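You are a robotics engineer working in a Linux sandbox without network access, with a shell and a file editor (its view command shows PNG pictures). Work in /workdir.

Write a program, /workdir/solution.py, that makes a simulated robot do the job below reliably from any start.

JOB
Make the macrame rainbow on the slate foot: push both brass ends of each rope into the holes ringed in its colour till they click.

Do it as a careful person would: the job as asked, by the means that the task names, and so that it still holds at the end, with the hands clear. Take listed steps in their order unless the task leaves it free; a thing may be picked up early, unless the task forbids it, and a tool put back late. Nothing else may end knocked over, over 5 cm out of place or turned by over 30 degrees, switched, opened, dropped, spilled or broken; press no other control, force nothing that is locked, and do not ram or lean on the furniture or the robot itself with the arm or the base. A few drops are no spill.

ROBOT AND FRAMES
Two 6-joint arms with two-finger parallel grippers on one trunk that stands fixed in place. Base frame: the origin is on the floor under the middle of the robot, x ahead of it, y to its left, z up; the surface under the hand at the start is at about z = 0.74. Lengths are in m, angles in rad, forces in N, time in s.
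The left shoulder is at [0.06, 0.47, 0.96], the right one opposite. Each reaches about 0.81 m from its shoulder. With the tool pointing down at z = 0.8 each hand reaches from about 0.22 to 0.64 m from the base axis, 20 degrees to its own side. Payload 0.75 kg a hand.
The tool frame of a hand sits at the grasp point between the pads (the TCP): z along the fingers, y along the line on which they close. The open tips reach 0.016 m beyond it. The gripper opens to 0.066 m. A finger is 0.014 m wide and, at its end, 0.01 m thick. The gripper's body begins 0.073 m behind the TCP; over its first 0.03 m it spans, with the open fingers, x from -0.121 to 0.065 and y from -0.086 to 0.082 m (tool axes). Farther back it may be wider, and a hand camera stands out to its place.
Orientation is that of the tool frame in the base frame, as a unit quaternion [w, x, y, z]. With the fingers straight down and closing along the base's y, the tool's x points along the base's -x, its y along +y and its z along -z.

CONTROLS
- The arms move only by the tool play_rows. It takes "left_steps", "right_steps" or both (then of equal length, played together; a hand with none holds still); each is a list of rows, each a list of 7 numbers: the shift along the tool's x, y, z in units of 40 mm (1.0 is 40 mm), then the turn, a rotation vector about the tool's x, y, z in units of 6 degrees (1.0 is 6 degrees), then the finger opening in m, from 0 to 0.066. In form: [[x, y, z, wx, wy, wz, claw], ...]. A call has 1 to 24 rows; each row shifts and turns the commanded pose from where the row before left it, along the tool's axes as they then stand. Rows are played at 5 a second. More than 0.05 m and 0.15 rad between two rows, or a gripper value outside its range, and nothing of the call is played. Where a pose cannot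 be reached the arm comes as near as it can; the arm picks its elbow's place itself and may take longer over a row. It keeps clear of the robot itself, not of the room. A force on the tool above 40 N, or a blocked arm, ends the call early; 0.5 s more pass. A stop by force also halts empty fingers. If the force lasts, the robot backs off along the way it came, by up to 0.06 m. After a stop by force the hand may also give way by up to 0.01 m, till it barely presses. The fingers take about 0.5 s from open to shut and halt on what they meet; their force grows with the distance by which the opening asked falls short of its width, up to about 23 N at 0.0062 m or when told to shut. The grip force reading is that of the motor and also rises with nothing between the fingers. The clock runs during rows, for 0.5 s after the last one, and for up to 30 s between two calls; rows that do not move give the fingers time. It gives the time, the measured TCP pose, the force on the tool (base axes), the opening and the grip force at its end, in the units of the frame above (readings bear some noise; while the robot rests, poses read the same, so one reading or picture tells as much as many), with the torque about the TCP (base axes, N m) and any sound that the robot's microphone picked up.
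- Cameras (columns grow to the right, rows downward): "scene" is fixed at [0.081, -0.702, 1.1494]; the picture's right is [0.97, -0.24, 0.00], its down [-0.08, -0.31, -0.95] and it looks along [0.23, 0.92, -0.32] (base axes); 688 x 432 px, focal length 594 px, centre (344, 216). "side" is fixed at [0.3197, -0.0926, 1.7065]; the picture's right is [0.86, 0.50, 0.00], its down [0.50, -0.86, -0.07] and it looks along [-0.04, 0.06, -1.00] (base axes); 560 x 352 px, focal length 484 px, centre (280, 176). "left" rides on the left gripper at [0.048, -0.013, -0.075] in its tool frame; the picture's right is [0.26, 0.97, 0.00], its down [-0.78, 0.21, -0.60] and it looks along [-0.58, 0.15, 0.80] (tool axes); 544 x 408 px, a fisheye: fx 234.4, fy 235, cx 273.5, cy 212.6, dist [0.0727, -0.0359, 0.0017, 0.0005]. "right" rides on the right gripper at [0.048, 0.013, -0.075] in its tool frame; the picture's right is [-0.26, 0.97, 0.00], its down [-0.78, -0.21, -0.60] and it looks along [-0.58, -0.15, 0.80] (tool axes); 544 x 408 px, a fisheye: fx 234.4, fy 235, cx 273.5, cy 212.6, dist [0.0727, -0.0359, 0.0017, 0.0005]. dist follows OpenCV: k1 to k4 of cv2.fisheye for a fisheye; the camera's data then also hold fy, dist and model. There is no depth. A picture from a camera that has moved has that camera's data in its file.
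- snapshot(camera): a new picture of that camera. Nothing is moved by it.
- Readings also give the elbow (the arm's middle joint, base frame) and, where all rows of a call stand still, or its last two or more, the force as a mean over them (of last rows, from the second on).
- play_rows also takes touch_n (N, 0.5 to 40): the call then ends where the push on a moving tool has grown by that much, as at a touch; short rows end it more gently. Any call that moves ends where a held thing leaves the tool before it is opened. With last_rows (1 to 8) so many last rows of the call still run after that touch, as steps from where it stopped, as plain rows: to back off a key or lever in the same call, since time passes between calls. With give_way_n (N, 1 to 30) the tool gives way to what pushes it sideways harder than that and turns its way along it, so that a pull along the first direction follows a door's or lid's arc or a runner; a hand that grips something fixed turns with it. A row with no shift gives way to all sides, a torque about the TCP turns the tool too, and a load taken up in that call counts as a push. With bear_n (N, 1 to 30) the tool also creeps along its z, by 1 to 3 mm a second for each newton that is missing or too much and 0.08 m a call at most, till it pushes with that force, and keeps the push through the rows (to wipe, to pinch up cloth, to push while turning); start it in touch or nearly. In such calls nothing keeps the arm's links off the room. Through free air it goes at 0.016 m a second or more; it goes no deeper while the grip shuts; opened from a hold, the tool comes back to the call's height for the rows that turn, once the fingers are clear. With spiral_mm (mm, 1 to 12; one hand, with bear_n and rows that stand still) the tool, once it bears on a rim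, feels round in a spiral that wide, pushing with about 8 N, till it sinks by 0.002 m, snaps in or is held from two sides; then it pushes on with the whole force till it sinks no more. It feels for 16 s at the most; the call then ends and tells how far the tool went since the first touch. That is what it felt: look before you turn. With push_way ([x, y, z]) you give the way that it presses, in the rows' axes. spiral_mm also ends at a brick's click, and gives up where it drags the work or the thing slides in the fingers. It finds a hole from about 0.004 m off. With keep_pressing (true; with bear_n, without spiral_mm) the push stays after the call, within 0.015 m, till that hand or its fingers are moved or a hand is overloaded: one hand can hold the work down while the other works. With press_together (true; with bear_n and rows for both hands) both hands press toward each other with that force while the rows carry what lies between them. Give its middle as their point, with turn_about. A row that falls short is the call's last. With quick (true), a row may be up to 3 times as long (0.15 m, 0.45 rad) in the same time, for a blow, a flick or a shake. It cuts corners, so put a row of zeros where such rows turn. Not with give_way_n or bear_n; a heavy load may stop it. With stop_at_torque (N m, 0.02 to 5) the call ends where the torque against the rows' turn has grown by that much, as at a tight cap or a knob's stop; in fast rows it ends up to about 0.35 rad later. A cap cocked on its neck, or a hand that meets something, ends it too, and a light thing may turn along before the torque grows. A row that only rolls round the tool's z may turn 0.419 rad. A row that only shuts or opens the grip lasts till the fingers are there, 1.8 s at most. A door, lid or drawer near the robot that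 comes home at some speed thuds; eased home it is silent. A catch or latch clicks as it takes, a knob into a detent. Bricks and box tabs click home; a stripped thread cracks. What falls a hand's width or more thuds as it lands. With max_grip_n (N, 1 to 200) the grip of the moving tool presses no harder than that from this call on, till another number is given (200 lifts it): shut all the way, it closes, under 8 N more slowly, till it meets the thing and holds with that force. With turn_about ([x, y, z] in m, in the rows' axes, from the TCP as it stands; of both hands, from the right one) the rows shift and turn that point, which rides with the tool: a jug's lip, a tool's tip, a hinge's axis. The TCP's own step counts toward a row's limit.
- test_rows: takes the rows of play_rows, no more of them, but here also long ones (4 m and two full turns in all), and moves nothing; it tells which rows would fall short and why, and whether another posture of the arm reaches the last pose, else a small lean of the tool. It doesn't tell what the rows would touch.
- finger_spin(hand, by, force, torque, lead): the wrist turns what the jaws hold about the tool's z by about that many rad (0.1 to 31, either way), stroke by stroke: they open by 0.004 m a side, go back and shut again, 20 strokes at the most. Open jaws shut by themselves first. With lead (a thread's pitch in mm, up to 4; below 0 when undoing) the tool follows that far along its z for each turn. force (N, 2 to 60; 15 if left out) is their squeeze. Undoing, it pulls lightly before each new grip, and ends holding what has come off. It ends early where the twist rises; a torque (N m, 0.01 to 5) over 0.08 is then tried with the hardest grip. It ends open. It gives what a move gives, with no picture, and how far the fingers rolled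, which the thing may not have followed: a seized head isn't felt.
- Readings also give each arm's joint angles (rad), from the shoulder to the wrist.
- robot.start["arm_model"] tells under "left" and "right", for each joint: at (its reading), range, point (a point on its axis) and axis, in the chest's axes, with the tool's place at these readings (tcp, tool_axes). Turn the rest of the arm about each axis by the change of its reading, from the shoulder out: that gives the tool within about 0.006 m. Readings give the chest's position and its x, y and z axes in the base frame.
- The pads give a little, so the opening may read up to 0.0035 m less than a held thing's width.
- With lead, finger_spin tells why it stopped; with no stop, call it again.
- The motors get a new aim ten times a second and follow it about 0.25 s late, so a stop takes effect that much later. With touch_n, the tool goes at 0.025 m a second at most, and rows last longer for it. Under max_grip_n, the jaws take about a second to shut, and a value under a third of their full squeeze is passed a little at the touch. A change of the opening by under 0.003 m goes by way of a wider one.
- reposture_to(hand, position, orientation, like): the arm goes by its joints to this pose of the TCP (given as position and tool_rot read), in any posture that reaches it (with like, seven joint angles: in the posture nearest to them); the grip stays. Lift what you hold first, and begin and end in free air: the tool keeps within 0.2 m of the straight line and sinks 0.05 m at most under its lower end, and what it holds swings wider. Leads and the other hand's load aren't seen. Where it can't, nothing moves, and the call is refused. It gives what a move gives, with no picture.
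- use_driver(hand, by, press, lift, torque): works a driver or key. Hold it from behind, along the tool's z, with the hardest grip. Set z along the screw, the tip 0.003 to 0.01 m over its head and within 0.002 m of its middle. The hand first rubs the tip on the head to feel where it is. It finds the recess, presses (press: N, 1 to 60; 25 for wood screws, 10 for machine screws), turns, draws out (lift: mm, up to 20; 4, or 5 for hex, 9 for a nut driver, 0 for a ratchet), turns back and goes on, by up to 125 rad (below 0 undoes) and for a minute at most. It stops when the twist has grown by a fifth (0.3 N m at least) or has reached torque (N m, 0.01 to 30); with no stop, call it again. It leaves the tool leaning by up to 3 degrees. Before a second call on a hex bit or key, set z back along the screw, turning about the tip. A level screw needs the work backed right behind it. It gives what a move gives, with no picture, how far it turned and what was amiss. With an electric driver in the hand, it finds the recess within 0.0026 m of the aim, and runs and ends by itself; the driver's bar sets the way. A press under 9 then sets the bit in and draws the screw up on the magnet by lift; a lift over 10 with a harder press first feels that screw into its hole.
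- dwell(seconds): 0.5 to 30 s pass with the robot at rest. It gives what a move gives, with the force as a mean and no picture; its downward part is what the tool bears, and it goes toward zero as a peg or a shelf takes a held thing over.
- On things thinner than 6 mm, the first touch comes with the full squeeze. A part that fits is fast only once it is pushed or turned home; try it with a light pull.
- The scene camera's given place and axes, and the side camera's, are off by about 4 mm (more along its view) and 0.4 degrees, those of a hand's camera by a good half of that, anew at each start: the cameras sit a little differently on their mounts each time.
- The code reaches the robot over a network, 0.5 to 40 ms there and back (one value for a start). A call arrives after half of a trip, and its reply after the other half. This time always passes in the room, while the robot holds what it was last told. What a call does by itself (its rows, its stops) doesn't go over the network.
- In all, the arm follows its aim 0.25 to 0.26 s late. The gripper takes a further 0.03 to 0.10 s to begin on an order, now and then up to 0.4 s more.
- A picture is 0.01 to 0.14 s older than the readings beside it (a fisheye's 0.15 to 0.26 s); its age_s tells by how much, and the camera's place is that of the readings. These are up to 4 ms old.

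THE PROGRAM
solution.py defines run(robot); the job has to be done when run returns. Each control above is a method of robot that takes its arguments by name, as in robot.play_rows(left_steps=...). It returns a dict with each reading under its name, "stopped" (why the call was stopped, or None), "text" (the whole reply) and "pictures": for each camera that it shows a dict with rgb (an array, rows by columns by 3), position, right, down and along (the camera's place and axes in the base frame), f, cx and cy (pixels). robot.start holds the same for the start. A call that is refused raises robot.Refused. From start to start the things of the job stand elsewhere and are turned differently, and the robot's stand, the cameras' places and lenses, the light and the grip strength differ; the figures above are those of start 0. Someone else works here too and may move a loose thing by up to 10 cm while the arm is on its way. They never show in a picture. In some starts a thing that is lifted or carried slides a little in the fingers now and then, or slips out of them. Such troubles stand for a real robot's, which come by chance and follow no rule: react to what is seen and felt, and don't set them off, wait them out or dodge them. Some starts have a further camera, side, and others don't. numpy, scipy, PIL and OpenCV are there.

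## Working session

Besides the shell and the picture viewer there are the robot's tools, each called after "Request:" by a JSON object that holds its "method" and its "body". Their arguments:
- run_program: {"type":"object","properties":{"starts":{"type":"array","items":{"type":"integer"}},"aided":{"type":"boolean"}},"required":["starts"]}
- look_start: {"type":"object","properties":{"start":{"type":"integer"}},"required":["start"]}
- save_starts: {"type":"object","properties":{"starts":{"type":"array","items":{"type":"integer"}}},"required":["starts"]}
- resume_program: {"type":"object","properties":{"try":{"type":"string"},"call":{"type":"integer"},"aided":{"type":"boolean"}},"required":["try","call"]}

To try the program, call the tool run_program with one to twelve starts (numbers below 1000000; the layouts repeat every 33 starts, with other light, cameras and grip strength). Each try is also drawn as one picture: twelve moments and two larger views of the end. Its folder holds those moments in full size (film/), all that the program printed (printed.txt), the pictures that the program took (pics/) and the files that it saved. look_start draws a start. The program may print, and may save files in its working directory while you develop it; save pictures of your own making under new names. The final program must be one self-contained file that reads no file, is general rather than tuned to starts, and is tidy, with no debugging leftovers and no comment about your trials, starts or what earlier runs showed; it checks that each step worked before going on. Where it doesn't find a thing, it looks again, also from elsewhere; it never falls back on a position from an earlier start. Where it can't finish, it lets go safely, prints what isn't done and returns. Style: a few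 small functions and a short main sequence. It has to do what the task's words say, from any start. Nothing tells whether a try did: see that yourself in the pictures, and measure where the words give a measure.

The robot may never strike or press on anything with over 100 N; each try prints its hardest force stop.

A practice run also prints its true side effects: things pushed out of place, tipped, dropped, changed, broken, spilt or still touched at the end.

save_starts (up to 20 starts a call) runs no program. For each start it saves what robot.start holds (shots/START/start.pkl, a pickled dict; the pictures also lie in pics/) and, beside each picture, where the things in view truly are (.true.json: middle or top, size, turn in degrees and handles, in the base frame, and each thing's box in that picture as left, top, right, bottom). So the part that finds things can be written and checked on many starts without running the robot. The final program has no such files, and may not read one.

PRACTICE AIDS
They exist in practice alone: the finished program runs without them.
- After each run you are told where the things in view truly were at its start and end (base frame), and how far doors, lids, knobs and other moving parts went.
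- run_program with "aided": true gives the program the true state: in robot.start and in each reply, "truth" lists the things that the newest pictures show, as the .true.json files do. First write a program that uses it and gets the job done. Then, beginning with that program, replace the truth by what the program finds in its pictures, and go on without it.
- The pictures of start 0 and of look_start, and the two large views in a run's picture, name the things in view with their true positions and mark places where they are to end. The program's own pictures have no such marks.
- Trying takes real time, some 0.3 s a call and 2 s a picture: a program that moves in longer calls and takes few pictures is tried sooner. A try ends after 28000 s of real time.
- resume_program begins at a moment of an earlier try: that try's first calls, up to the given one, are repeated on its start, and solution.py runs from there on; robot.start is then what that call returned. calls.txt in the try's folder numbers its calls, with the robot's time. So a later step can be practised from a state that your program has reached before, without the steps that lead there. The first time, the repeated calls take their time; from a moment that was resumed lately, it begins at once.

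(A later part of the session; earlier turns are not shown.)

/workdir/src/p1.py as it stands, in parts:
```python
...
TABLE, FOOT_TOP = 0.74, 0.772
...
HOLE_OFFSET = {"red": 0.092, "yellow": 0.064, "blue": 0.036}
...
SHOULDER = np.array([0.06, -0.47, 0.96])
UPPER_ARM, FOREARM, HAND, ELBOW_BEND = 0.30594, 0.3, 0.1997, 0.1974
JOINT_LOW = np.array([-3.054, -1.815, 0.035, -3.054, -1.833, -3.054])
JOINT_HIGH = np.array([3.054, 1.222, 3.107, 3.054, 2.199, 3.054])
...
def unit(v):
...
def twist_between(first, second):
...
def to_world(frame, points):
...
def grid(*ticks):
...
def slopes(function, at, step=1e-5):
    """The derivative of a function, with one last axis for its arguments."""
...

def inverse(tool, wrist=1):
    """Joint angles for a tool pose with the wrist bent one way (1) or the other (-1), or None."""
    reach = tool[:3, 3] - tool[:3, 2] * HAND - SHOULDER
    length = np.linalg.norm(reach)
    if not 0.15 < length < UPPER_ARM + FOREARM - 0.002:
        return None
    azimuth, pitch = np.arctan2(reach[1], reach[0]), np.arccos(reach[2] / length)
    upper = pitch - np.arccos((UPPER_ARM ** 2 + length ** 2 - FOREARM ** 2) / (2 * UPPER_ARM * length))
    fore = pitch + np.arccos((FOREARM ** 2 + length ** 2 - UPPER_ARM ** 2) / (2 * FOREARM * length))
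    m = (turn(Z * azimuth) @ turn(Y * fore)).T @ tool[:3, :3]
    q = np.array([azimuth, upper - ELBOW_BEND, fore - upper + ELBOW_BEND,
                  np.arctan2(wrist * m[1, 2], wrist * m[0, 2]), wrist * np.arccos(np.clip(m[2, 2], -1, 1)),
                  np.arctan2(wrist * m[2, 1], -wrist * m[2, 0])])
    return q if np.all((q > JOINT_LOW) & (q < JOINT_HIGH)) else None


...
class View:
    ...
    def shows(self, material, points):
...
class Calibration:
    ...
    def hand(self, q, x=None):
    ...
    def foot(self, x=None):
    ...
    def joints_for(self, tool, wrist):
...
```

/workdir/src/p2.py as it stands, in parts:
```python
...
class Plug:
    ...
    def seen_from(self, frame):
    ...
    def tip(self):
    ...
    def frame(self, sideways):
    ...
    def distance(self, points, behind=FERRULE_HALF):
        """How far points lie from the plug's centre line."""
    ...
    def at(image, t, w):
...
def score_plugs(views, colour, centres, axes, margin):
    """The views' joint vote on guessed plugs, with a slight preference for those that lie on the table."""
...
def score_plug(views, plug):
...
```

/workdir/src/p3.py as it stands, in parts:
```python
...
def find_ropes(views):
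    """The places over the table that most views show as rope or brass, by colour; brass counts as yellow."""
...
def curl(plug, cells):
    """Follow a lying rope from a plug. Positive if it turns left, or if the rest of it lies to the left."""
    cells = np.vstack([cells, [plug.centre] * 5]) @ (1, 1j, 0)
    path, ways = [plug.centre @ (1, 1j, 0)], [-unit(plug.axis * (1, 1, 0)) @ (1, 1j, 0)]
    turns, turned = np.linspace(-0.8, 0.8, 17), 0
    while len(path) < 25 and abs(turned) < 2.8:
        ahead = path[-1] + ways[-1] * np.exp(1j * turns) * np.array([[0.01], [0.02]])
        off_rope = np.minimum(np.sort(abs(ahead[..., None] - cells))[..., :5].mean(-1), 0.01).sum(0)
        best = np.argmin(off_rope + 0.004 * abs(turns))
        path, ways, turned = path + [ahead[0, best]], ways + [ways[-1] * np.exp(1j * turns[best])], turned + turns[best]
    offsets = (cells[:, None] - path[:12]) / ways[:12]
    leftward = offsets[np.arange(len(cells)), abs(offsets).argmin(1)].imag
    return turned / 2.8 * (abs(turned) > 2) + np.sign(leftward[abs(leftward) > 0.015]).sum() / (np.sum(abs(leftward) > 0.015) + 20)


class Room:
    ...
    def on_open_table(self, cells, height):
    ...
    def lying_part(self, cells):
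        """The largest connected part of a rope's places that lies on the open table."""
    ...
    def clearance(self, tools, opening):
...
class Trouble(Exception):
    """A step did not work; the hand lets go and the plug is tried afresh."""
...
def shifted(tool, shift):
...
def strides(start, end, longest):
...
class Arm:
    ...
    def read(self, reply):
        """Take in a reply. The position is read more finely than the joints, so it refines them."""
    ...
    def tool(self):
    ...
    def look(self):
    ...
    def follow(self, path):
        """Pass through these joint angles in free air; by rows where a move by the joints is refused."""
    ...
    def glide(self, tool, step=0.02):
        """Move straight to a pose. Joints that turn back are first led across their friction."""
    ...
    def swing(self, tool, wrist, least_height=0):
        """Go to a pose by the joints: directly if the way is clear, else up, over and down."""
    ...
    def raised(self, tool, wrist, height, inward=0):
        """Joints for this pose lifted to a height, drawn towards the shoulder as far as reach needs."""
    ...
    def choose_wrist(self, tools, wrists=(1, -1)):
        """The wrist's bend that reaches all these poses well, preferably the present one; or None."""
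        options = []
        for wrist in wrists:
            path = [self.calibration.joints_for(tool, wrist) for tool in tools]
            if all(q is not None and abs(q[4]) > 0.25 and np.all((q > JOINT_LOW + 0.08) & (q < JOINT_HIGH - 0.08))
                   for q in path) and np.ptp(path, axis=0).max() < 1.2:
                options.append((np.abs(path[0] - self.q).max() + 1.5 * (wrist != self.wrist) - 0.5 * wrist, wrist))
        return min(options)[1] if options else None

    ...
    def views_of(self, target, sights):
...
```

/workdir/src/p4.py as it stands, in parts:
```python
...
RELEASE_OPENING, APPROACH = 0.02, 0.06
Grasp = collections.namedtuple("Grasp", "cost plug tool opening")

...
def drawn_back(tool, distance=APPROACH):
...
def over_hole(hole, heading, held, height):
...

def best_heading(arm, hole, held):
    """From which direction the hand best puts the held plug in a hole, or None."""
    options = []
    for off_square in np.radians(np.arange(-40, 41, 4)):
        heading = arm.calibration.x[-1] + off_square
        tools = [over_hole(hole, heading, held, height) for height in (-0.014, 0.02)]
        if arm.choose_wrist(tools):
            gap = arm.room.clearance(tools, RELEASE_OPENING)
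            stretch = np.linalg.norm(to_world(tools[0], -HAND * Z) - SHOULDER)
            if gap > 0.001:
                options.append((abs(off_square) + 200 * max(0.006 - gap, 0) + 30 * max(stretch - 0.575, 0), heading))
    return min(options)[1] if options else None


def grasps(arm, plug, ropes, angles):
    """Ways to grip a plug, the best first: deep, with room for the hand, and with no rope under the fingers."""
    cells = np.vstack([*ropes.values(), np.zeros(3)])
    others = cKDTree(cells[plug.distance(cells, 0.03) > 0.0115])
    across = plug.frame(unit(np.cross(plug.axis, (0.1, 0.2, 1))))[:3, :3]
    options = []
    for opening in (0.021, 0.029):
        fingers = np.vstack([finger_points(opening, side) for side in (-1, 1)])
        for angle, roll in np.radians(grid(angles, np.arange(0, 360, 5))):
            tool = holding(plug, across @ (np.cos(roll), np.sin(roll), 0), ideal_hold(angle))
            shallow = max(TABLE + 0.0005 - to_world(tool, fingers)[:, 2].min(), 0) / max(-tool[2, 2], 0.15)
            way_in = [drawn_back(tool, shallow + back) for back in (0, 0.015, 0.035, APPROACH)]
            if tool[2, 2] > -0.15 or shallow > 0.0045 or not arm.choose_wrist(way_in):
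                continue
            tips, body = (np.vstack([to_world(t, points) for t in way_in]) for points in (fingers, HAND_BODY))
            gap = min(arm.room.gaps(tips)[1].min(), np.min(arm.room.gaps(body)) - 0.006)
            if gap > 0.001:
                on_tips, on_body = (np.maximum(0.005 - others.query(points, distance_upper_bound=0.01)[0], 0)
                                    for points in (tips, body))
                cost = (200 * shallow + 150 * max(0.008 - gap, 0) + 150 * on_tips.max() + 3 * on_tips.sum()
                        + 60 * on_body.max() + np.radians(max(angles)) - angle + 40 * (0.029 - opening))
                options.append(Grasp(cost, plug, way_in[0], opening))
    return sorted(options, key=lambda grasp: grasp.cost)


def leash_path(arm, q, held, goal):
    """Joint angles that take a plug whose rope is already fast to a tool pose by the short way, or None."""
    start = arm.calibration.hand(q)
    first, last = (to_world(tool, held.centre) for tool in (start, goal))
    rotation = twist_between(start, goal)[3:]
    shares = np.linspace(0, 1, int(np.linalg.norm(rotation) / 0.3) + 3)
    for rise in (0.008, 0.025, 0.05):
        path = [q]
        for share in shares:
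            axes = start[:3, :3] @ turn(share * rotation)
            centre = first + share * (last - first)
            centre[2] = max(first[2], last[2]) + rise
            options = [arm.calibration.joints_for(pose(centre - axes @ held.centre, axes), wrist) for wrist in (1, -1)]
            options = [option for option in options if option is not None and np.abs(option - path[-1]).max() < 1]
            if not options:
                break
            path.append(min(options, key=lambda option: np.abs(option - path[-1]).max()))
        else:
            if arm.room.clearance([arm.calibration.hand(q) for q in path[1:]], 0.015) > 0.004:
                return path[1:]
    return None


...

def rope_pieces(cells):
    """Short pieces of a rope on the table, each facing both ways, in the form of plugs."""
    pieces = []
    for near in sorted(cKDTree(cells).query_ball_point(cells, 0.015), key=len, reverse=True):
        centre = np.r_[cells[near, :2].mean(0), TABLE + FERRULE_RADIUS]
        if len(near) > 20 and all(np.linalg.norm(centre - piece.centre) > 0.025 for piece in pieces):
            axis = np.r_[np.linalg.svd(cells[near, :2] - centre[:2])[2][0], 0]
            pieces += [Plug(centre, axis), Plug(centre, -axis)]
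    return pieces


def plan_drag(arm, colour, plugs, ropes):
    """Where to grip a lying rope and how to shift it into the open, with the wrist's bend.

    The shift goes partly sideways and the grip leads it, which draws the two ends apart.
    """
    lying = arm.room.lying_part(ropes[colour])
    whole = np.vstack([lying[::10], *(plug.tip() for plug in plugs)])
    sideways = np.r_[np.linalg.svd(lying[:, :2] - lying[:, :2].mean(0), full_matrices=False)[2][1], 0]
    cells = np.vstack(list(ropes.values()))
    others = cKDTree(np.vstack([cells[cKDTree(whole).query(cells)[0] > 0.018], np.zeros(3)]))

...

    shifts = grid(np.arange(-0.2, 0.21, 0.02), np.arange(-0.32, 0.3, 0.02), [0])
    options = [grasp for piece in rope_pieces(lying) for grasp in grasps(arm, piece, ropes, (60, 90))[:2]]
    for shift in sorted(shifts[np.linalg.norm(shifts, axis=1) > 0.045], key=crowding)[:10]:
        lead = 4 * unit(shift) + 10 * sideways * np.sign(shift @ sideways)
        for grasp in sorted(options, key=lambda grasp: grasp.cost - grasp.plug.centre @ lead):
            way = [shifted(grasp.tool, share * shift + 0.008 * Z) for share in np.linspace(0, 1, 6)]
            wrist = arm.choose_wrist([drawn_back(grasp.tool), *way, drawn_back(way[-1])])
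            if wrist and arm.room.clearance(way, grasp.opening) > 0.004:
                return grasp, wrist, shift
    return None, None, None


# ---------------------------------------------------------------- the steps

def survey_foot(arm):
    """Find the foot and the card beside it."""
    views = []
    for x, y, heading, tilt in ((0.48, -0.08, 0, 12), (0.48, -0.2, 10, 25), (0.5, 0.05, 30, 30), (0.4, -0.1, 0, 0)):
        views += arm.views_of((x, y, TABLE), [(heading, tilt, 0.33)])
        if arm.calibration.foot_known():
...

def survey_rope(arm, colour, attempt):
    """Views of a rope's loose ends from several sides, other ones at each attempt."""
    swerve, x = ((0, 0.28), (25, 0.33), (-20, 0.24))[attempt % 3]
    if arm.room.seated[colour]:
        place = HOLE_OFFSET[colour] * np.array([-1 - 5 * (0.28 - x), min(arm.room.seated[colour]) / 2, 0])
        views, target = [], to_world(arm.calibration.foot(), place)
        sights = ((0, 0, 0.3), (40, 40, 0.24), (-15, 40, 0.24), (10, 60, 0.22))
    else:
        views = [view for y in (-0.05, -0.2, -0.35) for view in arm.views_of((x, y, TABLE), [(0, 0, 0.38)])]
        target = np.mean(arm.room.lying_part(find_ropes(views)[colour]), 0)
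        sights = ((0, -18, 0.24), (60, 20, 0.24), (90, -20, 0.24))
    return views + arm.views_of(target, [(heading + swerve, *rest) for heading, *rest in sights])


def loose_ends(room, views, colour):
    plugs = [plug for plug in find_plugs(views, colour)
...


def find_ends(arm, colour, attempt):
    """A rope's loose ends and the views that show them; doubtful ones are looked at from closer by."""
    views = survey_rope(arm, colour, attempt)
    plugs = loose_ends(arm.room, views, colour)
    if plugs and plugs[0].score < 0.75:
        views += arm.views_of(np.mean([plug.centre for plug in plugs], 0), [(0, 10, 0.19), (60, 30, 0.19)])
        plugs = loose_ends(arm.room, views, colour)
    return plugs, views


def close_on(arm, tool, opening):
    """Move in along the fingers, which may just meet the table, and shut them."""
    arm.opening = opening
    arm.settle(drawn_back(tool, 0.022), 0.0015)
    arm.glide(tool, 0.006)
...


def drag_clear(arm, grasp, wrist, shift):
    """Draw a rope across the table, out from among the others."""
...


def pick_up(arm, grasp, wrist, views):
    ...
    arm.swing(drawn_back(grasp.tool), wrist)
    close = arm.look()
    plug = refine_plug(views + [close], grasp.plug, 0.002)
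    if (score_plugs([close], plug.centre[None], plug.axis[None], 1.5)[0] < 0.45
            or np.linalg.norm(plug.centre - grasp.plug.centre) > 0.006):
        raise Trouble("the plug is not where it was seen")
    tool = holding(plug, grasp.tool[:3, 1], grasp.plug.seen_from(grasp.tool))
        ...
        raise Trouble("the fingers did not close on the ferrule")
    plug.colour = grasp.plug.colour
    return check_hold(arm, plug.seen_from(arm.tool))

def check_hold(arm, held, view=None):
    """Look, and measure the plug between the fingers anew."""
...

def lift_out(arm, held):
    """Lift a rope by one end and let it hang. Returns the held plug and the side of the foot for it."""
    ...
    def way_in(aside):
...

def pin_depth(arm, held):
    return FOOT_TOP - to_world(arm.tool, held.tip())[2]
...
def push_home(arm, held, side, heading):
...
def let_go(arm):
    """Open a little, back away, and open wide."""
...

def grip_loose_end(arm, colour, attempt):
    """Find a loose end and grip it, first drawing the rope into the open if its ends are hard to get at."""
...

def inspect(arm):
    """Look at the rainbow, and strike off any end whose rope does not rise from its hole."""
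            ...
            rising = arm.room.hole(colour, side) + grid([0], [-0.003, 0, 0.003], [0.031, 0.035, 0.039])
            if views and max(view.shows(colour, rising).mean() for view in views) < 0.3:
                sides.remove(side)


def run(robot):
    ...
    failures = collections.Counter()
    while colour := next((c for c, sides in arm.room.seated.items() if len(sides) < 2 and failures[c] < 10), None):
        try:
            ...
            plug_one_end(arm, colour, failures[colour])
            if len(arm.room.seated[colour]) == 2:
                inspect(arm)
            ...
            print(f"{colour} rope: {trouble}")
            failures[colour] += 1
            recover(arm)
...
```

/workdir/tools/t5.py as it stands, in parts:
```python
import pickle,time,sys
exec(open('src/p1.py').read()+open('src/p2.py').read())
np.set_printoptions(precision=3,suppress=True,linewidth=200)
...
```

```bash
cd /workdir && python - <<'E'
s=open('src/p3.py').read()
s=s.replace("[[0.01], [0.02]]","[[0.01], [0.02], [0.03]]").replace("0.004 * abs(turns)","0.006 * abs(turns)")
open('src/p3.py','w').write(s)
s=open('src/p4.py').read()
def between(a,b): return s[s.index(a):s.index(b)]
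s=s.replace('''Grasp = collections.namedtuple("Grasp", "cost plug tool opening")''','''Grasp = collections.namedtuple("Grasp", "cost plug tool opening wrist")''')
s=s.replace(between("def best_heading(","def grasps("),'''def headings(arm, hole, held):
    """The directions from which the hand can put the held plug in a hole, the best first."""
    options = []
    for off_square in np.radians(np.arange(-40, 41, 4)):
        heading = arm.calibration.x[-1] + off_square
        tools = [over_hole(hole, heading, held, height) for height in (-0.014, 0.02)]
        if arm.choose_wrist(tools):
            gap = arm.room.clearance(tools, RELEASE_OPENING)
            stretch = np.linalg.norm(to_world(tools[0], -HAND * Z) - SHOULDER)
            if gap > 0.001:
                options.append((abs(off_square) + 200 * max(0.006 - gap, 0) + 30 * max(stretch - 0.575, 0), heading))
    return [heading for _, heading in sorted(options)]


''')
s=s.replace('''            if tool[2, 2] > -0.15 or shallow > 0.0045 or not arm.choose_wrist(way_in):
''','''            if tool[2, 2] > -0.15 or shallow > 0.0045 or not (wrist := arm.choose_wrist(way_in)):
''')
s=s.replace("options.append(Grasp(cost, plug, way_in[0], opening))","options.append(Grasp(cost, plug, way_in[0], opening, wrist))")
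s=s.replace(between("def leash_path(","def rope_pieces("),'''def leash_path(arm, start, end, held, rise):
    """Joint angles between two postures that lead the held plug on a level line and turn it little, or None."""
    def centre(q):
        return to_world(arm.calibration.hand(q), held.centre)

    path = np.array([start, *strides(start, end, 0.3)])
    places = np.linspace(centre(start), centre(end), len(path))
    places[:, 2] = places[:, 2].max() + rise
    for q, place in zip(path, places):
        for _ in range(3):
            q[:3] += np.linalg.solve(slopes(centre, q)[:, :3], place - centre(q))
        if np.linalg.norm(place - centre(q)) > 0.002 or not within_limits(q) or q[2] < ELBOW_BEND + 0.2:
            return None
    tools = [arm.calibration.hand(q) for q in path]
    turns = [np.linalg.norm(twist_between(*pair)[3:]) for pair in [(tools[0], tools[-1]), *zip(tools, tools[1:])]]
    return path if sum(turns[1:]) < turns[0] + 0.7 and arm.room.clearance(tools, 0.015) > 0.004 else None


def plan_leash(arm, start, held):
    """For a plug whose rope is already fast: the way to its hole and the heading there, or None."""
    hole = arm.room.hole(held.colour, -min(arm.room.seated[held.colour]))
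    for heading in headings(arm, hole, held)[:5]:
        tools = [over_hole(hole, heading, held, height) for height in (0.012, -0.014)]
        ends = [arm.calibration.joints_for(tools[0], wrist) for wrist in (1, -1) if arm.choose_wrist(tools, [wrist])]
        for end in sorted(ends, key=lambda q: np.abs(q - start).max()):
            for rise in (0.008, 0.025, 0.05):
                if (path := leash_path(arm, start, end, held, rise)) is not None:
                    return path, heading
    return None


def plan_grasp(arm, plugs, ropes):
    """The best grasp of any of these plugs, or None; a second end must also get to its hole."""
    options = [grasp for plug in plugs for grasp in grasps(arm, plug, ropes, (46, 54, 62))[:20]]
    for grasp in sorted(options, key=lambda grasp: grasp.cost - 3 * grasp.plug.score):
        if not arm.room.seated[grasp.plug.colour]:
            return grasp
        for wrist in (grasp.wrist, -grasp.wrist):
            if arm.choose_wrist([drawn_back(grasp.tool), grasp.tool], [wrist]) and plan_leash(
                    arm, arm.calibration.joints_for(grasp.tool, wrist), grasp.plug.seen_from(grasp.tool)):
                return grasp._replace(wrist=wrist)
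    return None


def first_that_drags(arm, options, shift):
    """The first of these grasps from which the hand can rise by the shift's z and then make it, with that shift."""
    for grasp in options:
        way = [shifted(grasp.tool, shift * (share, share, 1)) for share in np.linspace(0, 1, 8)]
        wrist = arm.choose_wrist([drawn_back(grasp.tool), *way, drawn_back(way[-1])])
        if wrist and arm.room.clearance(way, grasp.opening) > 0.004:
            return grasp._replace(wrist=wrist), shift
    return None


def plan_rehang(arm, plugs, ropes):
    """Where to grip a rope that is fast at one end, and how to shift its other end to the front of the foot."""
    for plug in plugs:
        pieces = [Plug(plug.centre - back * plug.axis, plug.axis) for back in (0, 0.03, 0.045)]
        options = [grasp for piece in pieces for grasp in grasps(arm, piece, ropes, (70, 90, 110))[:8]]
        shift = to_world(arm.calibration.foot(), -(0.03 + HOLE_OFFSET[plug.colour] / 2) * X) - plug.centre
        shift[2] = max(FOOT_TOP - plug.tip()[2], 0) + 0.008
        if drag := first_that_drags(arm, sorted(options, key=lambda grasp: grasp.cost), shift):
            return drag
    return None


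''')
s=s.replace('''    """Where to grip a lying rope and how to shift it into the open, with the wrist's bend.
''','''    """Where to grip a lying rope and how to shift it into the open, or None.
''')
s=s.replace(between("    shifts = grid(np.arange(-0.2, 0.21","# ---------------------------------------------------------------- the steps"),'''    shifts = grid(np.arange(-0.2, 0.21, 0.02), np.arange(-0.32, 0.3, 0.02), [0])
    pieces = rope_pieces(lying) + [Plug(plug.centre, -plug.axis) for plug in plugs]
    options = [grasp for piece in pieces for grasp in grasps(arm, piece, ropes, (55, 90))[:2]]
    for shift in sorted(shifts[np.linalg.norm(shifts, axis=1) > 0.045], key=crowding)[:10]:
        lead = 4 * unit(shift) + 10 * sideways * np.sign(shift @ sideways)
        options.sort(key=lambda grasp: grasp.cost - grasp.plug.centre @ lead)
        if drag := first_that_drags(arm, options, shift + 0.008 * Z):
            return drag
    return None


''')
s=s.replace(between("def survey_rope(","def loose_ends("),'''def survey_rope(arm, colour, attempt):
    """Views that show where a rope's loose ends are, roughly, and that place; it varies with the attempt."""
    if arm.room.seated[colour]:
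        front, along = ((1, 0.3), (0.4, -1), (0.4, 1.2))[attempt % 3]
        return [], to_world(arm.calibration.foot(), HOLE_OFFSET[colour] * (along * min(arm.room.seated[colour]) * Y - front * X))
    x = (0.28, 0.33, 0.25)[attempt % 3]
    views = [view for y in (-0.05, -0.2, -0.35) for view in arm.views_of((x, y, TABLE), [(0, 0, 0.38)])]
    return views, np.mean(arm.room.lying_part(find_ropes(views)[colour]), 0)


''')
s=s.replace(between("def find_ends(","def close_on("),'''def find_ends(arm, colour, attempt):
    """A rope's loose ends and the views that show them; doubtful ones are looked at from closer by."""
    views, target = survey_rope(arm, colour, attempt)
    sights = np.array(STANDING_SIGHTS if arm.room.seated[colour] else LYING_SIGHTS) + ((0, 25, -20)[attempt % 3], 0, 0)
    views += arm.views_of(target, sights)
    plugs = loose_ends(arm.room, views, colour)
    if plugs and plugs[0].score < 0.75:
        views += arm.views_of(np.mean([plug.centre for plug in plugs], 0), sights[[0, 2]] + (20, 0, -0.05))
        plugs = loose_ends(arm.room, views, colour)
    return plugs, views


''')
s=s.replace('''# ---------------------------------------------------------------- the steps
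''','''# ---------------------------------------------------------------- the steps

# Ways to look at a rope: the hand's heading and tilt in degrees, and the camera's distance.
LYING_SIGHTS = ((0, -18, 0.24), (60, 20, 0.24), (70, -25, 0.24))
STANDING_SIGHTS = ((40, 40, 0.24), (0, 0, 0.3), (-15, 40, 0.24), (10, 60, 0.22))

''')
s=s.replace(between("def drag_clear(","    close = arm.look()"),'''def drag_clear(arm, grasp, shift):
    """Grip a rope, raise it a little and draw it to where its ends are easier to get at."""
    arm.swing(drawn_back(grasp.tool), grasp.wrist)
    close_on(arm, grasp.tool, grasp.opening)
    if arm.width < 0.006:
        raise Trouble("the fingers missed the rope")
    for step in (shift * Z, shift):
        arm.glide(shifted(grasp.tool, step), 0.01)
    let_go(arm)


def pick_up(arm, grasp, views):
    """Look at the plug once more from close by and grip it. Returns it in the tool frame."""
    arm.swing(drawn_back(grasp.tool), grasp.wrist)
''')
s=s.replace('''    if (score_plugs([close], plug.centre[None], plug.axis[None], 1.5)[0] < 0.45
            or np.linalg.norm(plug.centre - grasp.plug.centre) > 0.006):
''','''    if score_plug([close], plug) < 0.45 or np.linalg.norm(plug.centre - grasp.plug.centre) > 0.006:
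''')
s=s.replace('''    plug.colour = grasp.plug.colour
''','')
s=s.replace(between("def lift_out(","def pin_depth("),'''def hanging_side(arm, held):
    """Let a short rope hang in front of the foot and see to which side it arches, 1 for the left."""
    hanging = over_hole(to_world(arm.calibration.foot(), -0.1 * X), arm.calibration.x[-1], held, 0.18)
    arm.swing(hanging, arm.choose_wrist([hanging]), least_height=1.0)
    view = arm.look()
    beside = grid([0], np.linspace(0.02, 0.08, 30), np.linspace(-0.06, 0.06, 30)) @ arm.calibration.foot()[:3, :3].T
    places = {side: to_world(arm.tool, held.centre) + side * beside for side in (1, -1)}
    return max(places, key=lambda side: np.sum([view.shows(m, places[side]) for m in (held.colour, "yellow")]))


def carry_first(arm, held, side):
    """Bring a plug upright to its hole, low from the front, so that the other end trails in front of the foot."""
    options = headings(arm, arm.room.hole(held.colour, side), held)
    if not options:
        raise Trouble("the hole is out of reach")

    def over(height, place=(0, 0, 0)):
        hole = arm.room.hole(held.colour, side) + arm.calibration.foot()[:3, :3] @ place
        return over_hole(hole, options[0], held, height)

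    def awkwardness(place):
        tools = [*strides(over(top, place), over(0.008, place), 0.02), *strides(over(0.008, place), over(0.008), 0.02)]
        return (max(0.008 - arm.room.clearance(tools[:-1], 0.015), 0) + 0.03 * np.linalg.norm(place - wanted)
                + (arm.choose_wrist([over(top, place), *tools]) is None))

    top, wanted = 0.04 + 2 * HOLE_OFFSET[held.colour], -(0.05 + HOLE_OFFSET[held.colour]) * X
    front = min(wanted + grid([0, 0.025, 0.05], -side * np.arange(0, 0.1, 0.02), [0]), key=awkwardness)
    arm.swing(over(top, front), arm.choose_wrist([over(top, front), over(0.008, front), over(0.008)]), arm.tool[2, 3])
    arm.glide(over(0.02, front))
    held = check_hold(arm, held)
    arm.glide(over(0.008, front * 0.7), 0.012)
    arm.glide(over(0.008), 0.012)
    return options[0]


def carry_second(arm, held):
    plan = plan_leash(arm, arm.q, held)
    if plan is None:
        raise Trouble("no way to the hole")
    arm.follow(plan[0])
    return plan[1]


''')
s=s.replace(between("def grip_loose_end(","def inspect("),'''def choose_grasp(arm, colour, attempt):
    """A grasp of a loose end, with the views and the ropes; a rope whose ends are hard to get at is shifted first."""
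    fast = bool(arm.room.seated[colour])
    for good_enough in (3.5, np.inf) if fast else (0.6 if attempt % 3 else 1.5, 2, np.inf):
        plugs, views = find_ends(arm, colour, attempt)
        ropes = find_ropes(views)
        grasp = plan_grasp(arm, plugs, ropes)
        if grasp and grasp.cost < good_enough or good_enough == np.inf:
            break
        drag = plan_rehang(arm, plugs, ropes) if fast else plan_drag(arm, colour, plugs, ropes)
        if drag is None:
            break
        drag_clear(arm, *drag)
    if grasp is None:
        raise Trouble("no loose end can be gripped")
    return grasp, views, ropes


def plug_one_end(arm, colour, attempt):
    grasp, views, ropes = choose_grasp(arm, colour, attempt)
    held = pick_up(arm, grasp, views)
    if arm.room.seated[colour]:
        side, heading = -min(arm.room.seated[colour]), carry_second(arm, held)
    else:
        arm.glide(shifted(arm.tool, 0.04 * Z), 0.01)
        held = check_hold(arm, held)
        # The rope must arch towards its other hole. The long red one flops when it hangs, but lay as it arches.
        if colour == "red":
            side = -1 if curl(grasp.plug, arm.room.on_open_table(ropes[colour], 0.03)) > 0 else 1
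            arm.follow([arm.raised(arm.tool, arm.wrist, 1.0)])
        else:
            side = -hanging_side(arm, held)
        heading = carry_first(arm, held, side)
    push_home(arm, check_hold(arm, held), side, heading)


''')
s=s.replace('''            if views and max(view.shows(colour, rising).mean() for view in views) < 0.3:
                sides.remove(side)
''','''            if views and max(view.shows(colour, rising).mean() for view in views) < 0.3:
                sides.remove(side)
                raise Trouble(f"an end of the {colour} rope has come out")
''')
s=s.replace(between("    while colour := next(","            if len(arm.room.seated[colour]) == 2:"),'''    while jobs := [(c, len(sides)) for c, sides in arm.room.seated.items() if len(sides) < 2 and failures[c, len(sides)] < 9]:
        colour = jobs[0][0]
        try:
            if arm.room.card is None:
                survey_foot(arm)
            plug_one_end(arm, colour, failures[jobs[0]])
''')
s=s.replace("failures[colour] += 1","failures[jobs[0]] += 1")
open('src/p4.py','w').write(s)
s=open('src/p1.py').read()
s=s.replace('''    return q if np.all((q > JOINT_LOW) & (q < JOINT_HIGH)) else None
''','''    return q if within_limits(q, 0) else None
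''').replace('''def inverse(''','''def within_limits(q, margin=0.08):
    return np.all((q > JOINT_LOW + margin) & (q < JOINT_HIGH - margin))


def inverse(''')
open('src/p1.py','w').write(s)
s=open('src/p3.py').read()
s=s.replace('''            if all(q is not None and abs(q[4]) > 0.25 and np.all((q > JOINT_LOW + 0.08) & (q < JOINT_HIGH - 0.08))
                   for q in path) and np.ptp(path, axis=0).max() < 1.2:
''','''            reached = all(q is not None and abs(q[4]) > 0.25 and within_limits(q) for q in path)
            if reached and np.ptp(path, axis=0).max() < 1.2:
''')
open('src/p3.py','w').write(s)
E
```

```text
(no output)
```

```bash
cd /workdir && cat mk.sh && wc -l src/*.py dev/dbg.py && cat src/p1.py
```

```text
#!/bin/bash
# usage: mk.sh True|False [extra python line]
cd /workdir; (cat src/p?.py; echo; echo "AIDED=$1"; cat dev/dbg.py; echo "$2") > solution.py; python -m py_compile solution.py && echo built
  356 src/p1.py
  158 src/p2.py
  324 src/p3.py
  455 src/p4.py
   89 dev/dbg.py
 1382 total
"""Plug the three ropes of a macrame rainbow into its slate foot, outermost first.

The right hand does the work, guided by its own camera. Every sight of the foot also
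calibrates the arm, whose readings alone are too coarse for a 6 mm pin.
"""
import collections
import contextlib
import copy

import cv2
import numpy as np
from scipy.cluster.hierarchy import fclusterdata
from scipy.spatial import cKDTree
from scipy.spatial.transform import Rotation

# The work. The foot's frame lies in the middle of its top, with y along the row of holes.
TABLE, FOOT_TOP = 0.74, 0.772
FOOT_HALF = np.array([0.0375, 0.13, 0.016])
HOLE_OFFSET = {"red": 0.092, "yellow": 0.064, "blue": 0.036}
RING_RADIUS = 0.012
# A plug is placed by the middle of its ferrule and the direction of its pin.
FERRULE_RADIUS, FERRULE_HALF, PIN_RADIUS, PIN_TIP, ROPE_RADIUS = 0.0075, 0.013, 0.003, 0.027, 0.006

# The right arm.
SHOULDER = np.array([0.06, -0.47, 0.96])
UPPER_ARM, FOREARM, HAND, ELBOW_BEND = 0.30594, 0.3, 0.1997, 0.1974
JOINT_LOW = np.array([-3.054, -1.815, 0.035, -3.054, -1.833, -3.054])
JOINT_HIGH = np.array([3.054, 1.222, 3.107, 3.054, 2.199, 3.054])
FINGER_TIP, WIDE_OPEN = 0.0165, 0.066
PLATFORM, PLATFORM_HALF = np.array([-0.1, 0, 0.807]), np.array([0.275, 0.8, 0.043])  # the arms stand on it
X, Y, Z = np.eye(3)


# ---------------------------------------------------------------- geometry

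def unit(v):
    return v / (np.linalg.norm(v, axis=-1, keepdims=True) + 1e-12)


def pose(position=(0, 0, 0), axes=np.eye(3)):
    result = np.eye(4)
    result[:3, :3], result[:3, 3] = axes, position
    return result


def turn(vector):
    return cv2.Rodrigues(np.asarray(vector, float))[0]


def twist(six):
    return pose(six[:3], turn(six[3:]))


def twist_between(first, second):
    step = np.linalg.solve(first, second)
    return np.r_[step[:3, 3], Rotation.from_matrix(step[:3, :3]).as_rotvec()]


def to_world(frame, points):
    return points @ frame[:3, :3].T + frame[:3, 3]


def to_local(frame, points):
    return (points - frame[:3, 3]) @ frame[:3, :3]


def leaning(heading, tilt):
    """Tool axes with the fingers tilted from straight down towards a heading, camera below."""
    return turn(Z * heading) @ turn(Y * (np.pi - tilt))


def grid(*ticks):
    return np.stack(np.meshgrid(*ticks, indexing="ij"), -1).reshape(-1, len(ticks))


def slopes(function, at, step=1e-5):
    """The derivative of a function, with one last axis for its arguments."""
    base = function(at)
    return np.stack([(function(at + step * d) - base) / step for d in np.eye(len(at))], -1)


def forward(q):
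    plane = turn(Z * q[0])
    forearm = plane @ turn(Y * (q[1] + q[2]))
    tool = forearm @ turn(Z * q[3]) @ turn(Y * q[4]) @ turn(Z * q[5])
    upper = plane @ turn(Y * (q[1] + ELBOW_BEND))
    return pose(SHOULDER + upper[:, 2] * UPPER_ARM + forearm[:, 2] * FOREARM + tool[:, 2] * HAND, tool)


def within_limits(q, margin=0.08):
    return np.all((q > JOINT_LOW + margin) & (q < JOINT_HIGH - margin))


def inverse(tool, wrist=1):
    """Joint angles for a tool pose with the wrist bent one way (1) or the other (-1), or None."""
    reach = tool[:3, 3] - tool[:3, 2] * HAND - SHOULDER
    length = np.linalg.norm(reach)
    if not 0.15 < length < UPPER_ARM + FOREARM - 0.002:
        return None
    azimuth, pitch = np.arctan2(reach[1], reach[0]), np.arccos(reach[2] / length)
    upper = pitch - np.arccos((UPPER_ARM ** 2 + length ** 2 - FOREARM ** 2) / (2 * UPPER_ARM * length))
    fore = pitch + np.arccos((FOREARM ** 2 + length ** 2 - UPPER_ARM ** 2) / (2 * FOREARM * length))
    m = (turn(Z * azimuth) @ turn(Y * fore)).T @ tool[:3, :3]
    q = np.array([azimuth, upper - ELBOW_BEND, fore - upper + ELBOW_BEND,
                  np.arctan2(wrist * m[1, 2], wrist * m[0, 2]), wrist * np.arccos(np.clip(m[2, 2], -1, 1)),
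                  np.arctan2(wrist * m[2, 1], -wrist * m[2, 0])])
    return q if within_limits(q, 0) else None


def finger_points(opening, side):
    """Points on one wedge-shaped finger, in the tool frame."""
    back, across, out = grid(np.r_[0:0.03:0.005, 0.03:0.091:0.012], [0, 0.5, 1], [0, 1]).T
    top = np.interp(back, [0, 0.055, 0.066], [0.008, 0.018, 0.029])
    bottom = np.interp(back, [0, 0.07], [-0.002, -0.029])
    thickness = np.where(out, np.interp(back, [0, 0.017, 0.06], [0.002, 0.01, 0.028]), 0.1 * back)
    return np.c_[bottom + across * (top - bottom), side * (opening / 2 + thickness), FINGER_TIP - back]


# ---------------------------------------------------------------- pictures

def above(values, level, softness):
    return 0.5 + 0.5 * np.tanh((values - level) / (2 * softness))


def sample(image, pixels):
    """An image's values at pixel positions of any shape; zero outside."""
    flat = np.nan_to_num(pixels.reshape(-1, 2)).astype(np.float32)
    rows = np.resize(flat, (len(flat) // 1000 + 1, 1000, 2))
    return cv2.remap(image, rows, None, cv2.INTER_LINEAR).ravel()[:len(flat)].reshape(pixels.shape[:-1])


class View:
    """A picture of the hand camera, with its pose and how much each pixel looks like each material."""

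    def __init__(self, picture, tool, seat, opening):
        self.picture, self.pose = picture, tool @ seat
        r, g, b = cv2.split(cv2.GaussianBlur(picture["rgb"].astype(np.float32), (0, 0), 0.6))
        clear = cv2.circle(np.zeros_like(r), (round(picture["cx"]), round(picture["cy"])), 258, 1, -1)
        for side in (-1, 1):
            finger = self.project(to_local(seat, finger_points(opening, side)))
            cv2.fillConvexPoly(clear, cv2.convexHull(finger.round().astype(np.int32)), 0)
        corners = PLATFORM + PLATFORM_HALF * ((1, 1, 1), (1, -1, 1), (-1, -1, 1), (-1, 1, 1))
        rim = np.vstack(np.linspace(corners, np.roll(corners, -1, 0), 60, axis=1))
        if self.pose[2, 3] > corners[0, 2] + 0.02:
            cv2.fillPoly(clear, [self.pixels(rim).round().astype(np.int32)], 0)
        warm, golden = np.log((r + 6) / (g + 6)), np.log((g + 6) / (b + 6))
        red = above(warm - np.maximum(golden - 0.3, 0), 0.45, 0.06)
        self.wood_level = wood_level = np.median(golden[(clear > 0) & (golden > 0.18) & (golden < 0.5)])
        self.goldness = cv2.morphologyEx(np.clip(golden, wood_level, 0.9) * (1 - red) + wood_level * red,
                                         cv2.MORPH_CLOSE, np.ones((3, 3)))
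        gold = above(self.goldness, wood_level + 0.2, 0.04)
        grey = above(-golden, -0.2, 0.05) * above(-abs(warm), -0.25, 0.04)
        looks = {"red": red, "yellow": gold, "blue": above(-warm, 0.2, 0.05), "grey": grey,
                 "slate": above(-golden, -0.12, 0.05) * above(-g, -135, 10), "white": grey * above(g, 135, 10),
                 "wood": above(golden, 0.2, 0.04) * above(g, 55, 8), "anything": 1}
        self.like = {material: clear * look for material, look in looks.items()}
        dark = above(-r, -95, 10)
        # For each kind of edge: what lies inside, what lies outside, and what drops across it.
        self.edges = {"red": (self.like["red"], grey, r - g), "blue": (self.like["blue"], grey, b - r),
                      "yellow": (self.like["yellow"], grey, (r + g) / 2 - b),
                      "slate": (self.like["slate"], self.like["wood"], -r),
                      "brass": (gold, 1 - gold, -b), "finger": (dark, 1 - dark, -r)}

    def project(self, points):
        """Pixels of points given in the camera's frame."""
        lens, off_axis = self.picture, np.hypot(points[..., 0], points[..., 1]) + 1e-9
        angle = np.minimum(np.arctan2(off_axis, points[..., 2]), 1.5)
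        scale = angle * np.polyval([*lens["dist"][::-1], 1], angle * angle) / off_axis
        return points[..., :2] * scale[..., None] * (lens["f"], lens["fy"]) + (lens["cx"] + 0.4, lens["cy"] + 0.4)

    def pixels(self, points):
        return self.project(to_local(self.pose, points))

    def shows(self, material, points):
        return sample(self.like[material], self.pixels(points))


def find_edges(view, pixels, normals, materials, width):
    """How far out along each normal the edge of its material lies, and whether there is one."""
    steps = np.arange(-width - 2, width + 2.1, 0.5)
    lines = pixels[:, None] + normals[:, None] * steps[:, None]
    offsets, found = np.zeros(len(pixels)), np.zeros(len(pixels), bool)
    for material in set(materials):
        mine = materials == material
        inside, outside, level = (sample(image, lines[mine]) for image in view.edges[material])
        agrees = inside[:, :-8] * outside[:, 8:]
        drop = np.maximum(level[:, 3:-5] - level[:, 5:-3], 0)
        best = (agrees * drop * np.exp(-0.5 * (steps[4:-4] / width) ** 2))[:, 1:-1].argmax(1) + 1
        row = np.arange(len(best))
        before, peak, after = drop[row, best - 1], drop[row, best], drop[row, best + 1]
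        between = np.clip(0.5 * (before - after) / np.minimum(before - 2 * peak + after, -1e-3), -1, 1)
        offsets[mine] = steps[4:-4][best] + 0.5 * between
        found[mine] = (agrees[row, best] > 0.35) & (peak > 4)
    return offsets, found


def fit_outline(view, outline, materials, prior, widest):
    """Fit a model to the picture's edges, searching ever more narrowly.

    outline(x) gives three rows of points in the camera's frame: on the model's outline, a
    little along it, and a little inside it. Returns x, its covariance and which points fit.
    """
    x, information = np.zeros(len(prior)), np.linalg.inv(prior)
    for width in [w for w in (30, 20, 12, 8, 5) if w <= widest] + [3, 2]:
        pixels, along, inside = view.project(outline(x))
        normals = unit((along - pixels)[:, ::-1] * (1, -1))
        normals *= np.sign(((pixels - inside) * normals).sum(1))[:, None]
        offsets, found = find_edges(view, pixels, normals, materials, width)
        jacobian = slopes(lambda at: (view.project(outline(at)[0]) * normals).sum(1), x)
        start, spread = x, max(0.5, width / 4)
        for _ in range(5):
            miss = jacobian @ (x - start) - offsets
            weights = found / (spread ** 2 + miss ** 2) / 4
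            covariance = np.linalg.inv(jacobian.T @ (jacobian * weights[:, None]) + information)
            x = x - covariance @ (jacobian.T @ (weights * miss) + information @ x)
    return x, covariance, found & (abs(miss) < 1)


# ---------------------------------------------------------------- the foot

def foot_outline(eye):
    """The rings and the foot's silhouette as seen from a place, both in the foot's frame."""
    rows, materials = [], []
    for colour, offset in HOLE_OFFSET.items():
        for side, angle in grid([-1, 1], np.arange(20) * np.pi / 10):
            out = np.array([np.cos(angle), np.sin(angle), 0])
            rows.append([side * offset * Y + RING_RADIUS * out + 0.0004 * Z, np.cross(out, Z), -out])
            materials.append(colour)
    eye, bevelled = eye + FOOT_HALF[2] * Z, FOOT_HALF - (0.0002, 0, 0.001)
    for axis in range(3):
        for signs in grid([-1, 1], [-1, 1]):
            corner = np.insert(signs, axis, 0)
            if np.sum(eye * corner > FOOT_HALF) == 1:
                for t in np.arange(0.006 - FOOT_HALF[axis], FOOT_HALF[axis] - 0.004, 0.008):
                    direction = np.eye(3)[axis]
                    rows.append([corner * bevelled + t * direction - FOOT_HALF[2] * Z, direction, -corner])
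                    materials.append("slate")
    points, along, inward = np.swapaxes(rows, 0, 1)
    return np.array([points, points + 1e-4 * along, points + 1e-3 * inward]), np.array(materials)


def fingertip_outline():
    """The outline of the wide-open fingertips as the hand camera sees it, in the tool frame."""
    corners = np.array([(11, 9.9, 0.2), (8.2, 0.4, 17), (-1.9, 0.2, 16.2), (-8.4, 2, -0.9)]) / 1000 + Y * WIDE_OPEN / 2
    rows = []
    for path in (corners, corners * (1, -1, 1)):
        for start, end in zip(path, path[1:]):
            for t in np.linspace(0.2, 0.8, 7):
                point = start + t * (end - start)
                rows.append([point, point + 0.01 * (end - start), point + 0.05 * (path.mean(0) - point)])
    return np.swapaxes(rows, 0, 1)


def search_foot(view):
    """Where the row of rings best matches the picture: (x, y, yaw) and the match, 0 to 1."""
    xs, ys = np.arange(0.25, 0.72, 0.003), np.arange(-0.5, 0.3, 0.003)
    plane = grid(xs, ys, [FOOT_TOP]).reshape(len(xs), len(ys), 3)
    seen = {m: cv2.blur(view.shows(m, plane), (5, 5)) for m in (*HOLE_OFFSET, "slate")}
    marks = [(c, 0, s * d) for c, d in HOLE_OFFSET.items() for s in (-1, 1)]
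    marks += [("slate", x, y) for x, y in grid([-0.025, 0.025], [-0.1, 0, 0.1])] + [("slate", 0, 0)]
    best = (None, 0)
    for yaw in np.radians(np.arange(-90, 90, 3)):
        rings, slate = 0, 0
        for material, x, y in marks:
            shift = (turn(Z * yaw) @ (x, y, 0))[:2] / 0.003
            moved = np.roll(seen[material], -shift.round().astype(int), (0, 1))
            rings, slate = (rings, slate + moved / 7) if material == "slate" else (rings + moved / 6, slate)
        match = rings * slate
        i, j = np.unravel_index(match.argmax(), match.shape)
        if match[i, j] > best[1]:
            best = (np.array([xs[i], ys[j], yaw]), match[i, j])
    return best


class Calibration:
    """A Kalman filter over the joint offsets, the camera's seat, the hand's passing error and the foot."""
    JOINTS, SEAT, PASSING, FOOT = slice(0, 6), slice(6, 12), slice(12, 18), slice(18, 21)
    PASSING_SPREAD = np.repeat([0.0012, 0.006], 3)

    def __init__(self, mount):
        self.mount, self.x, self.q = mount, np.zeros(21), np.zeros(6)
        self.cov = np.diag(np.r_[[0.03] * 6, [0.0023] * 3, [0.003] * 3, self.PASSING_SPREAD, [1] * 3] ** 2)

    def hand(self, q, x=None):
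        x = self.x if x is None else x
        return forward(q + x[self.JOINTS]) @ twist(x[self.PASSING])

    def seat(self, x=None):
        return self.mount @ twist((self.x if x is None else x)[self.SEAT])

    def foot(self, x=None):
        place = (self.x if x is None else x)[self.FOOT]
        return pose((*place[:2], FOOT_TOP), turn(Z * place[2]))

    def joints_for(self, tool, wrist):
        q = inverse(tool @ np.linalg.inv(twist(self.x[self.PASSING])), wrist)
        return None if q is None else q - self.x[self.JOINTS]

    def seat_known(self):
        return np.trace(self.cov[6:9, 6:9]) < 0.0012 ** 2

    def foot_known(self):
        return self.cov[18, 18] < 0.5

    def moved_to(self, q):
        """The passing error is forgotten as the arm moves."""
        keep = np.ones(21)
        keep[self.PASSING] = np.exp(-0.05 - np.linalg.norm(q - self.q))
        self.x, self.cov, self.q = self.x * keep, self.cov * np.outer(keep, keep), q
        self.cov[self.PASSING, self.PASSING] += np.diag((1 - keep[self.PASSING] ** 2) * self.PASSING_SPREAD ** 2)

    def doubt_foot(self, distance):
        self.cov[self.FOOT, self.FOOT] += np.diag(np.array([distance, distance, 6 * distance]) ** 2)

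    def place_foot(self, place):
        self.x[self.FOOT] = place
        self.cov[self.FOOT, :] = self.cov[:, self.FOOT] = 0
        self.doubt_foot(0.03)

    def learn(self, view, camera, points, materials, slack):
        """Update from the outline of a thing, camera(x) being the camera's pose in that thing's frame."""
        expected = camera(self.x)
        jacobian = slopes(lambda x: twist_between(expected, camera(x)), self.x)
        prior = jacobian @ self.cov @ jacobian.T
        widest = 8 + 300 * np.sqrt(np.trace(prior[:3, :3])) / np.linalg.norm(expected[:3, 3])
        shift, posterior, fits = fit_outline(
            view, lambda x: to_local(expected @ twist(x), points), materials, prior, widest)
        if fits.sum() >= 25 and np.sum(fits & (materials != "slate")) >= 10:
            gain = self.cov @ jacobian.T @ np.linalg.inv(prior)
            for _ in range(2):
                self.x = self.x + gain @ twist_between(camera(self.x), expected @ twist(shift))
            self.cov = self.cov - (1 - slack) * gain @ (prior - posterior) @ gain.T
        view.pose = self.hand(self.q) @ self.seat()
        return fits

    def sight_fingers(self, view):
        points = fingertip_outline()
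        self.learn(view, self.seat, points, np.full(points.shape[1], "finger"), 0.02)

    def sight_foot(self, view):
        """Returns how many of the 120 points on the six rings fit the picture."""
        def camera(x):
            return np.linalg.solve(self.foot(x), self.hand(self.q, x) @ self.seat(x))

        return self.learn(view, camera, *foot_outline(camera(self.x)[:3, 3]), 0)[:120].sum()

    def track_foot(self, view):
        """Sight the foot, and search the whole picture for it if few of its rings are where they were."""
        fitting = self.sight_foot(view) if self.foot_known() else 0
        place, match = search_foot(view) if fitting < 45 else (None, 0)
        if match > 0.15:
            afresh = copy.deepcopy(self)
            afresh.place_foot(place)
            if afresh.sight_foot(view) > max(fitting + 20, 45):
                self.x, self.cov = afresh.x, afresh.cov
        view.pose = self.hand(self.q) @ self.seat()
```

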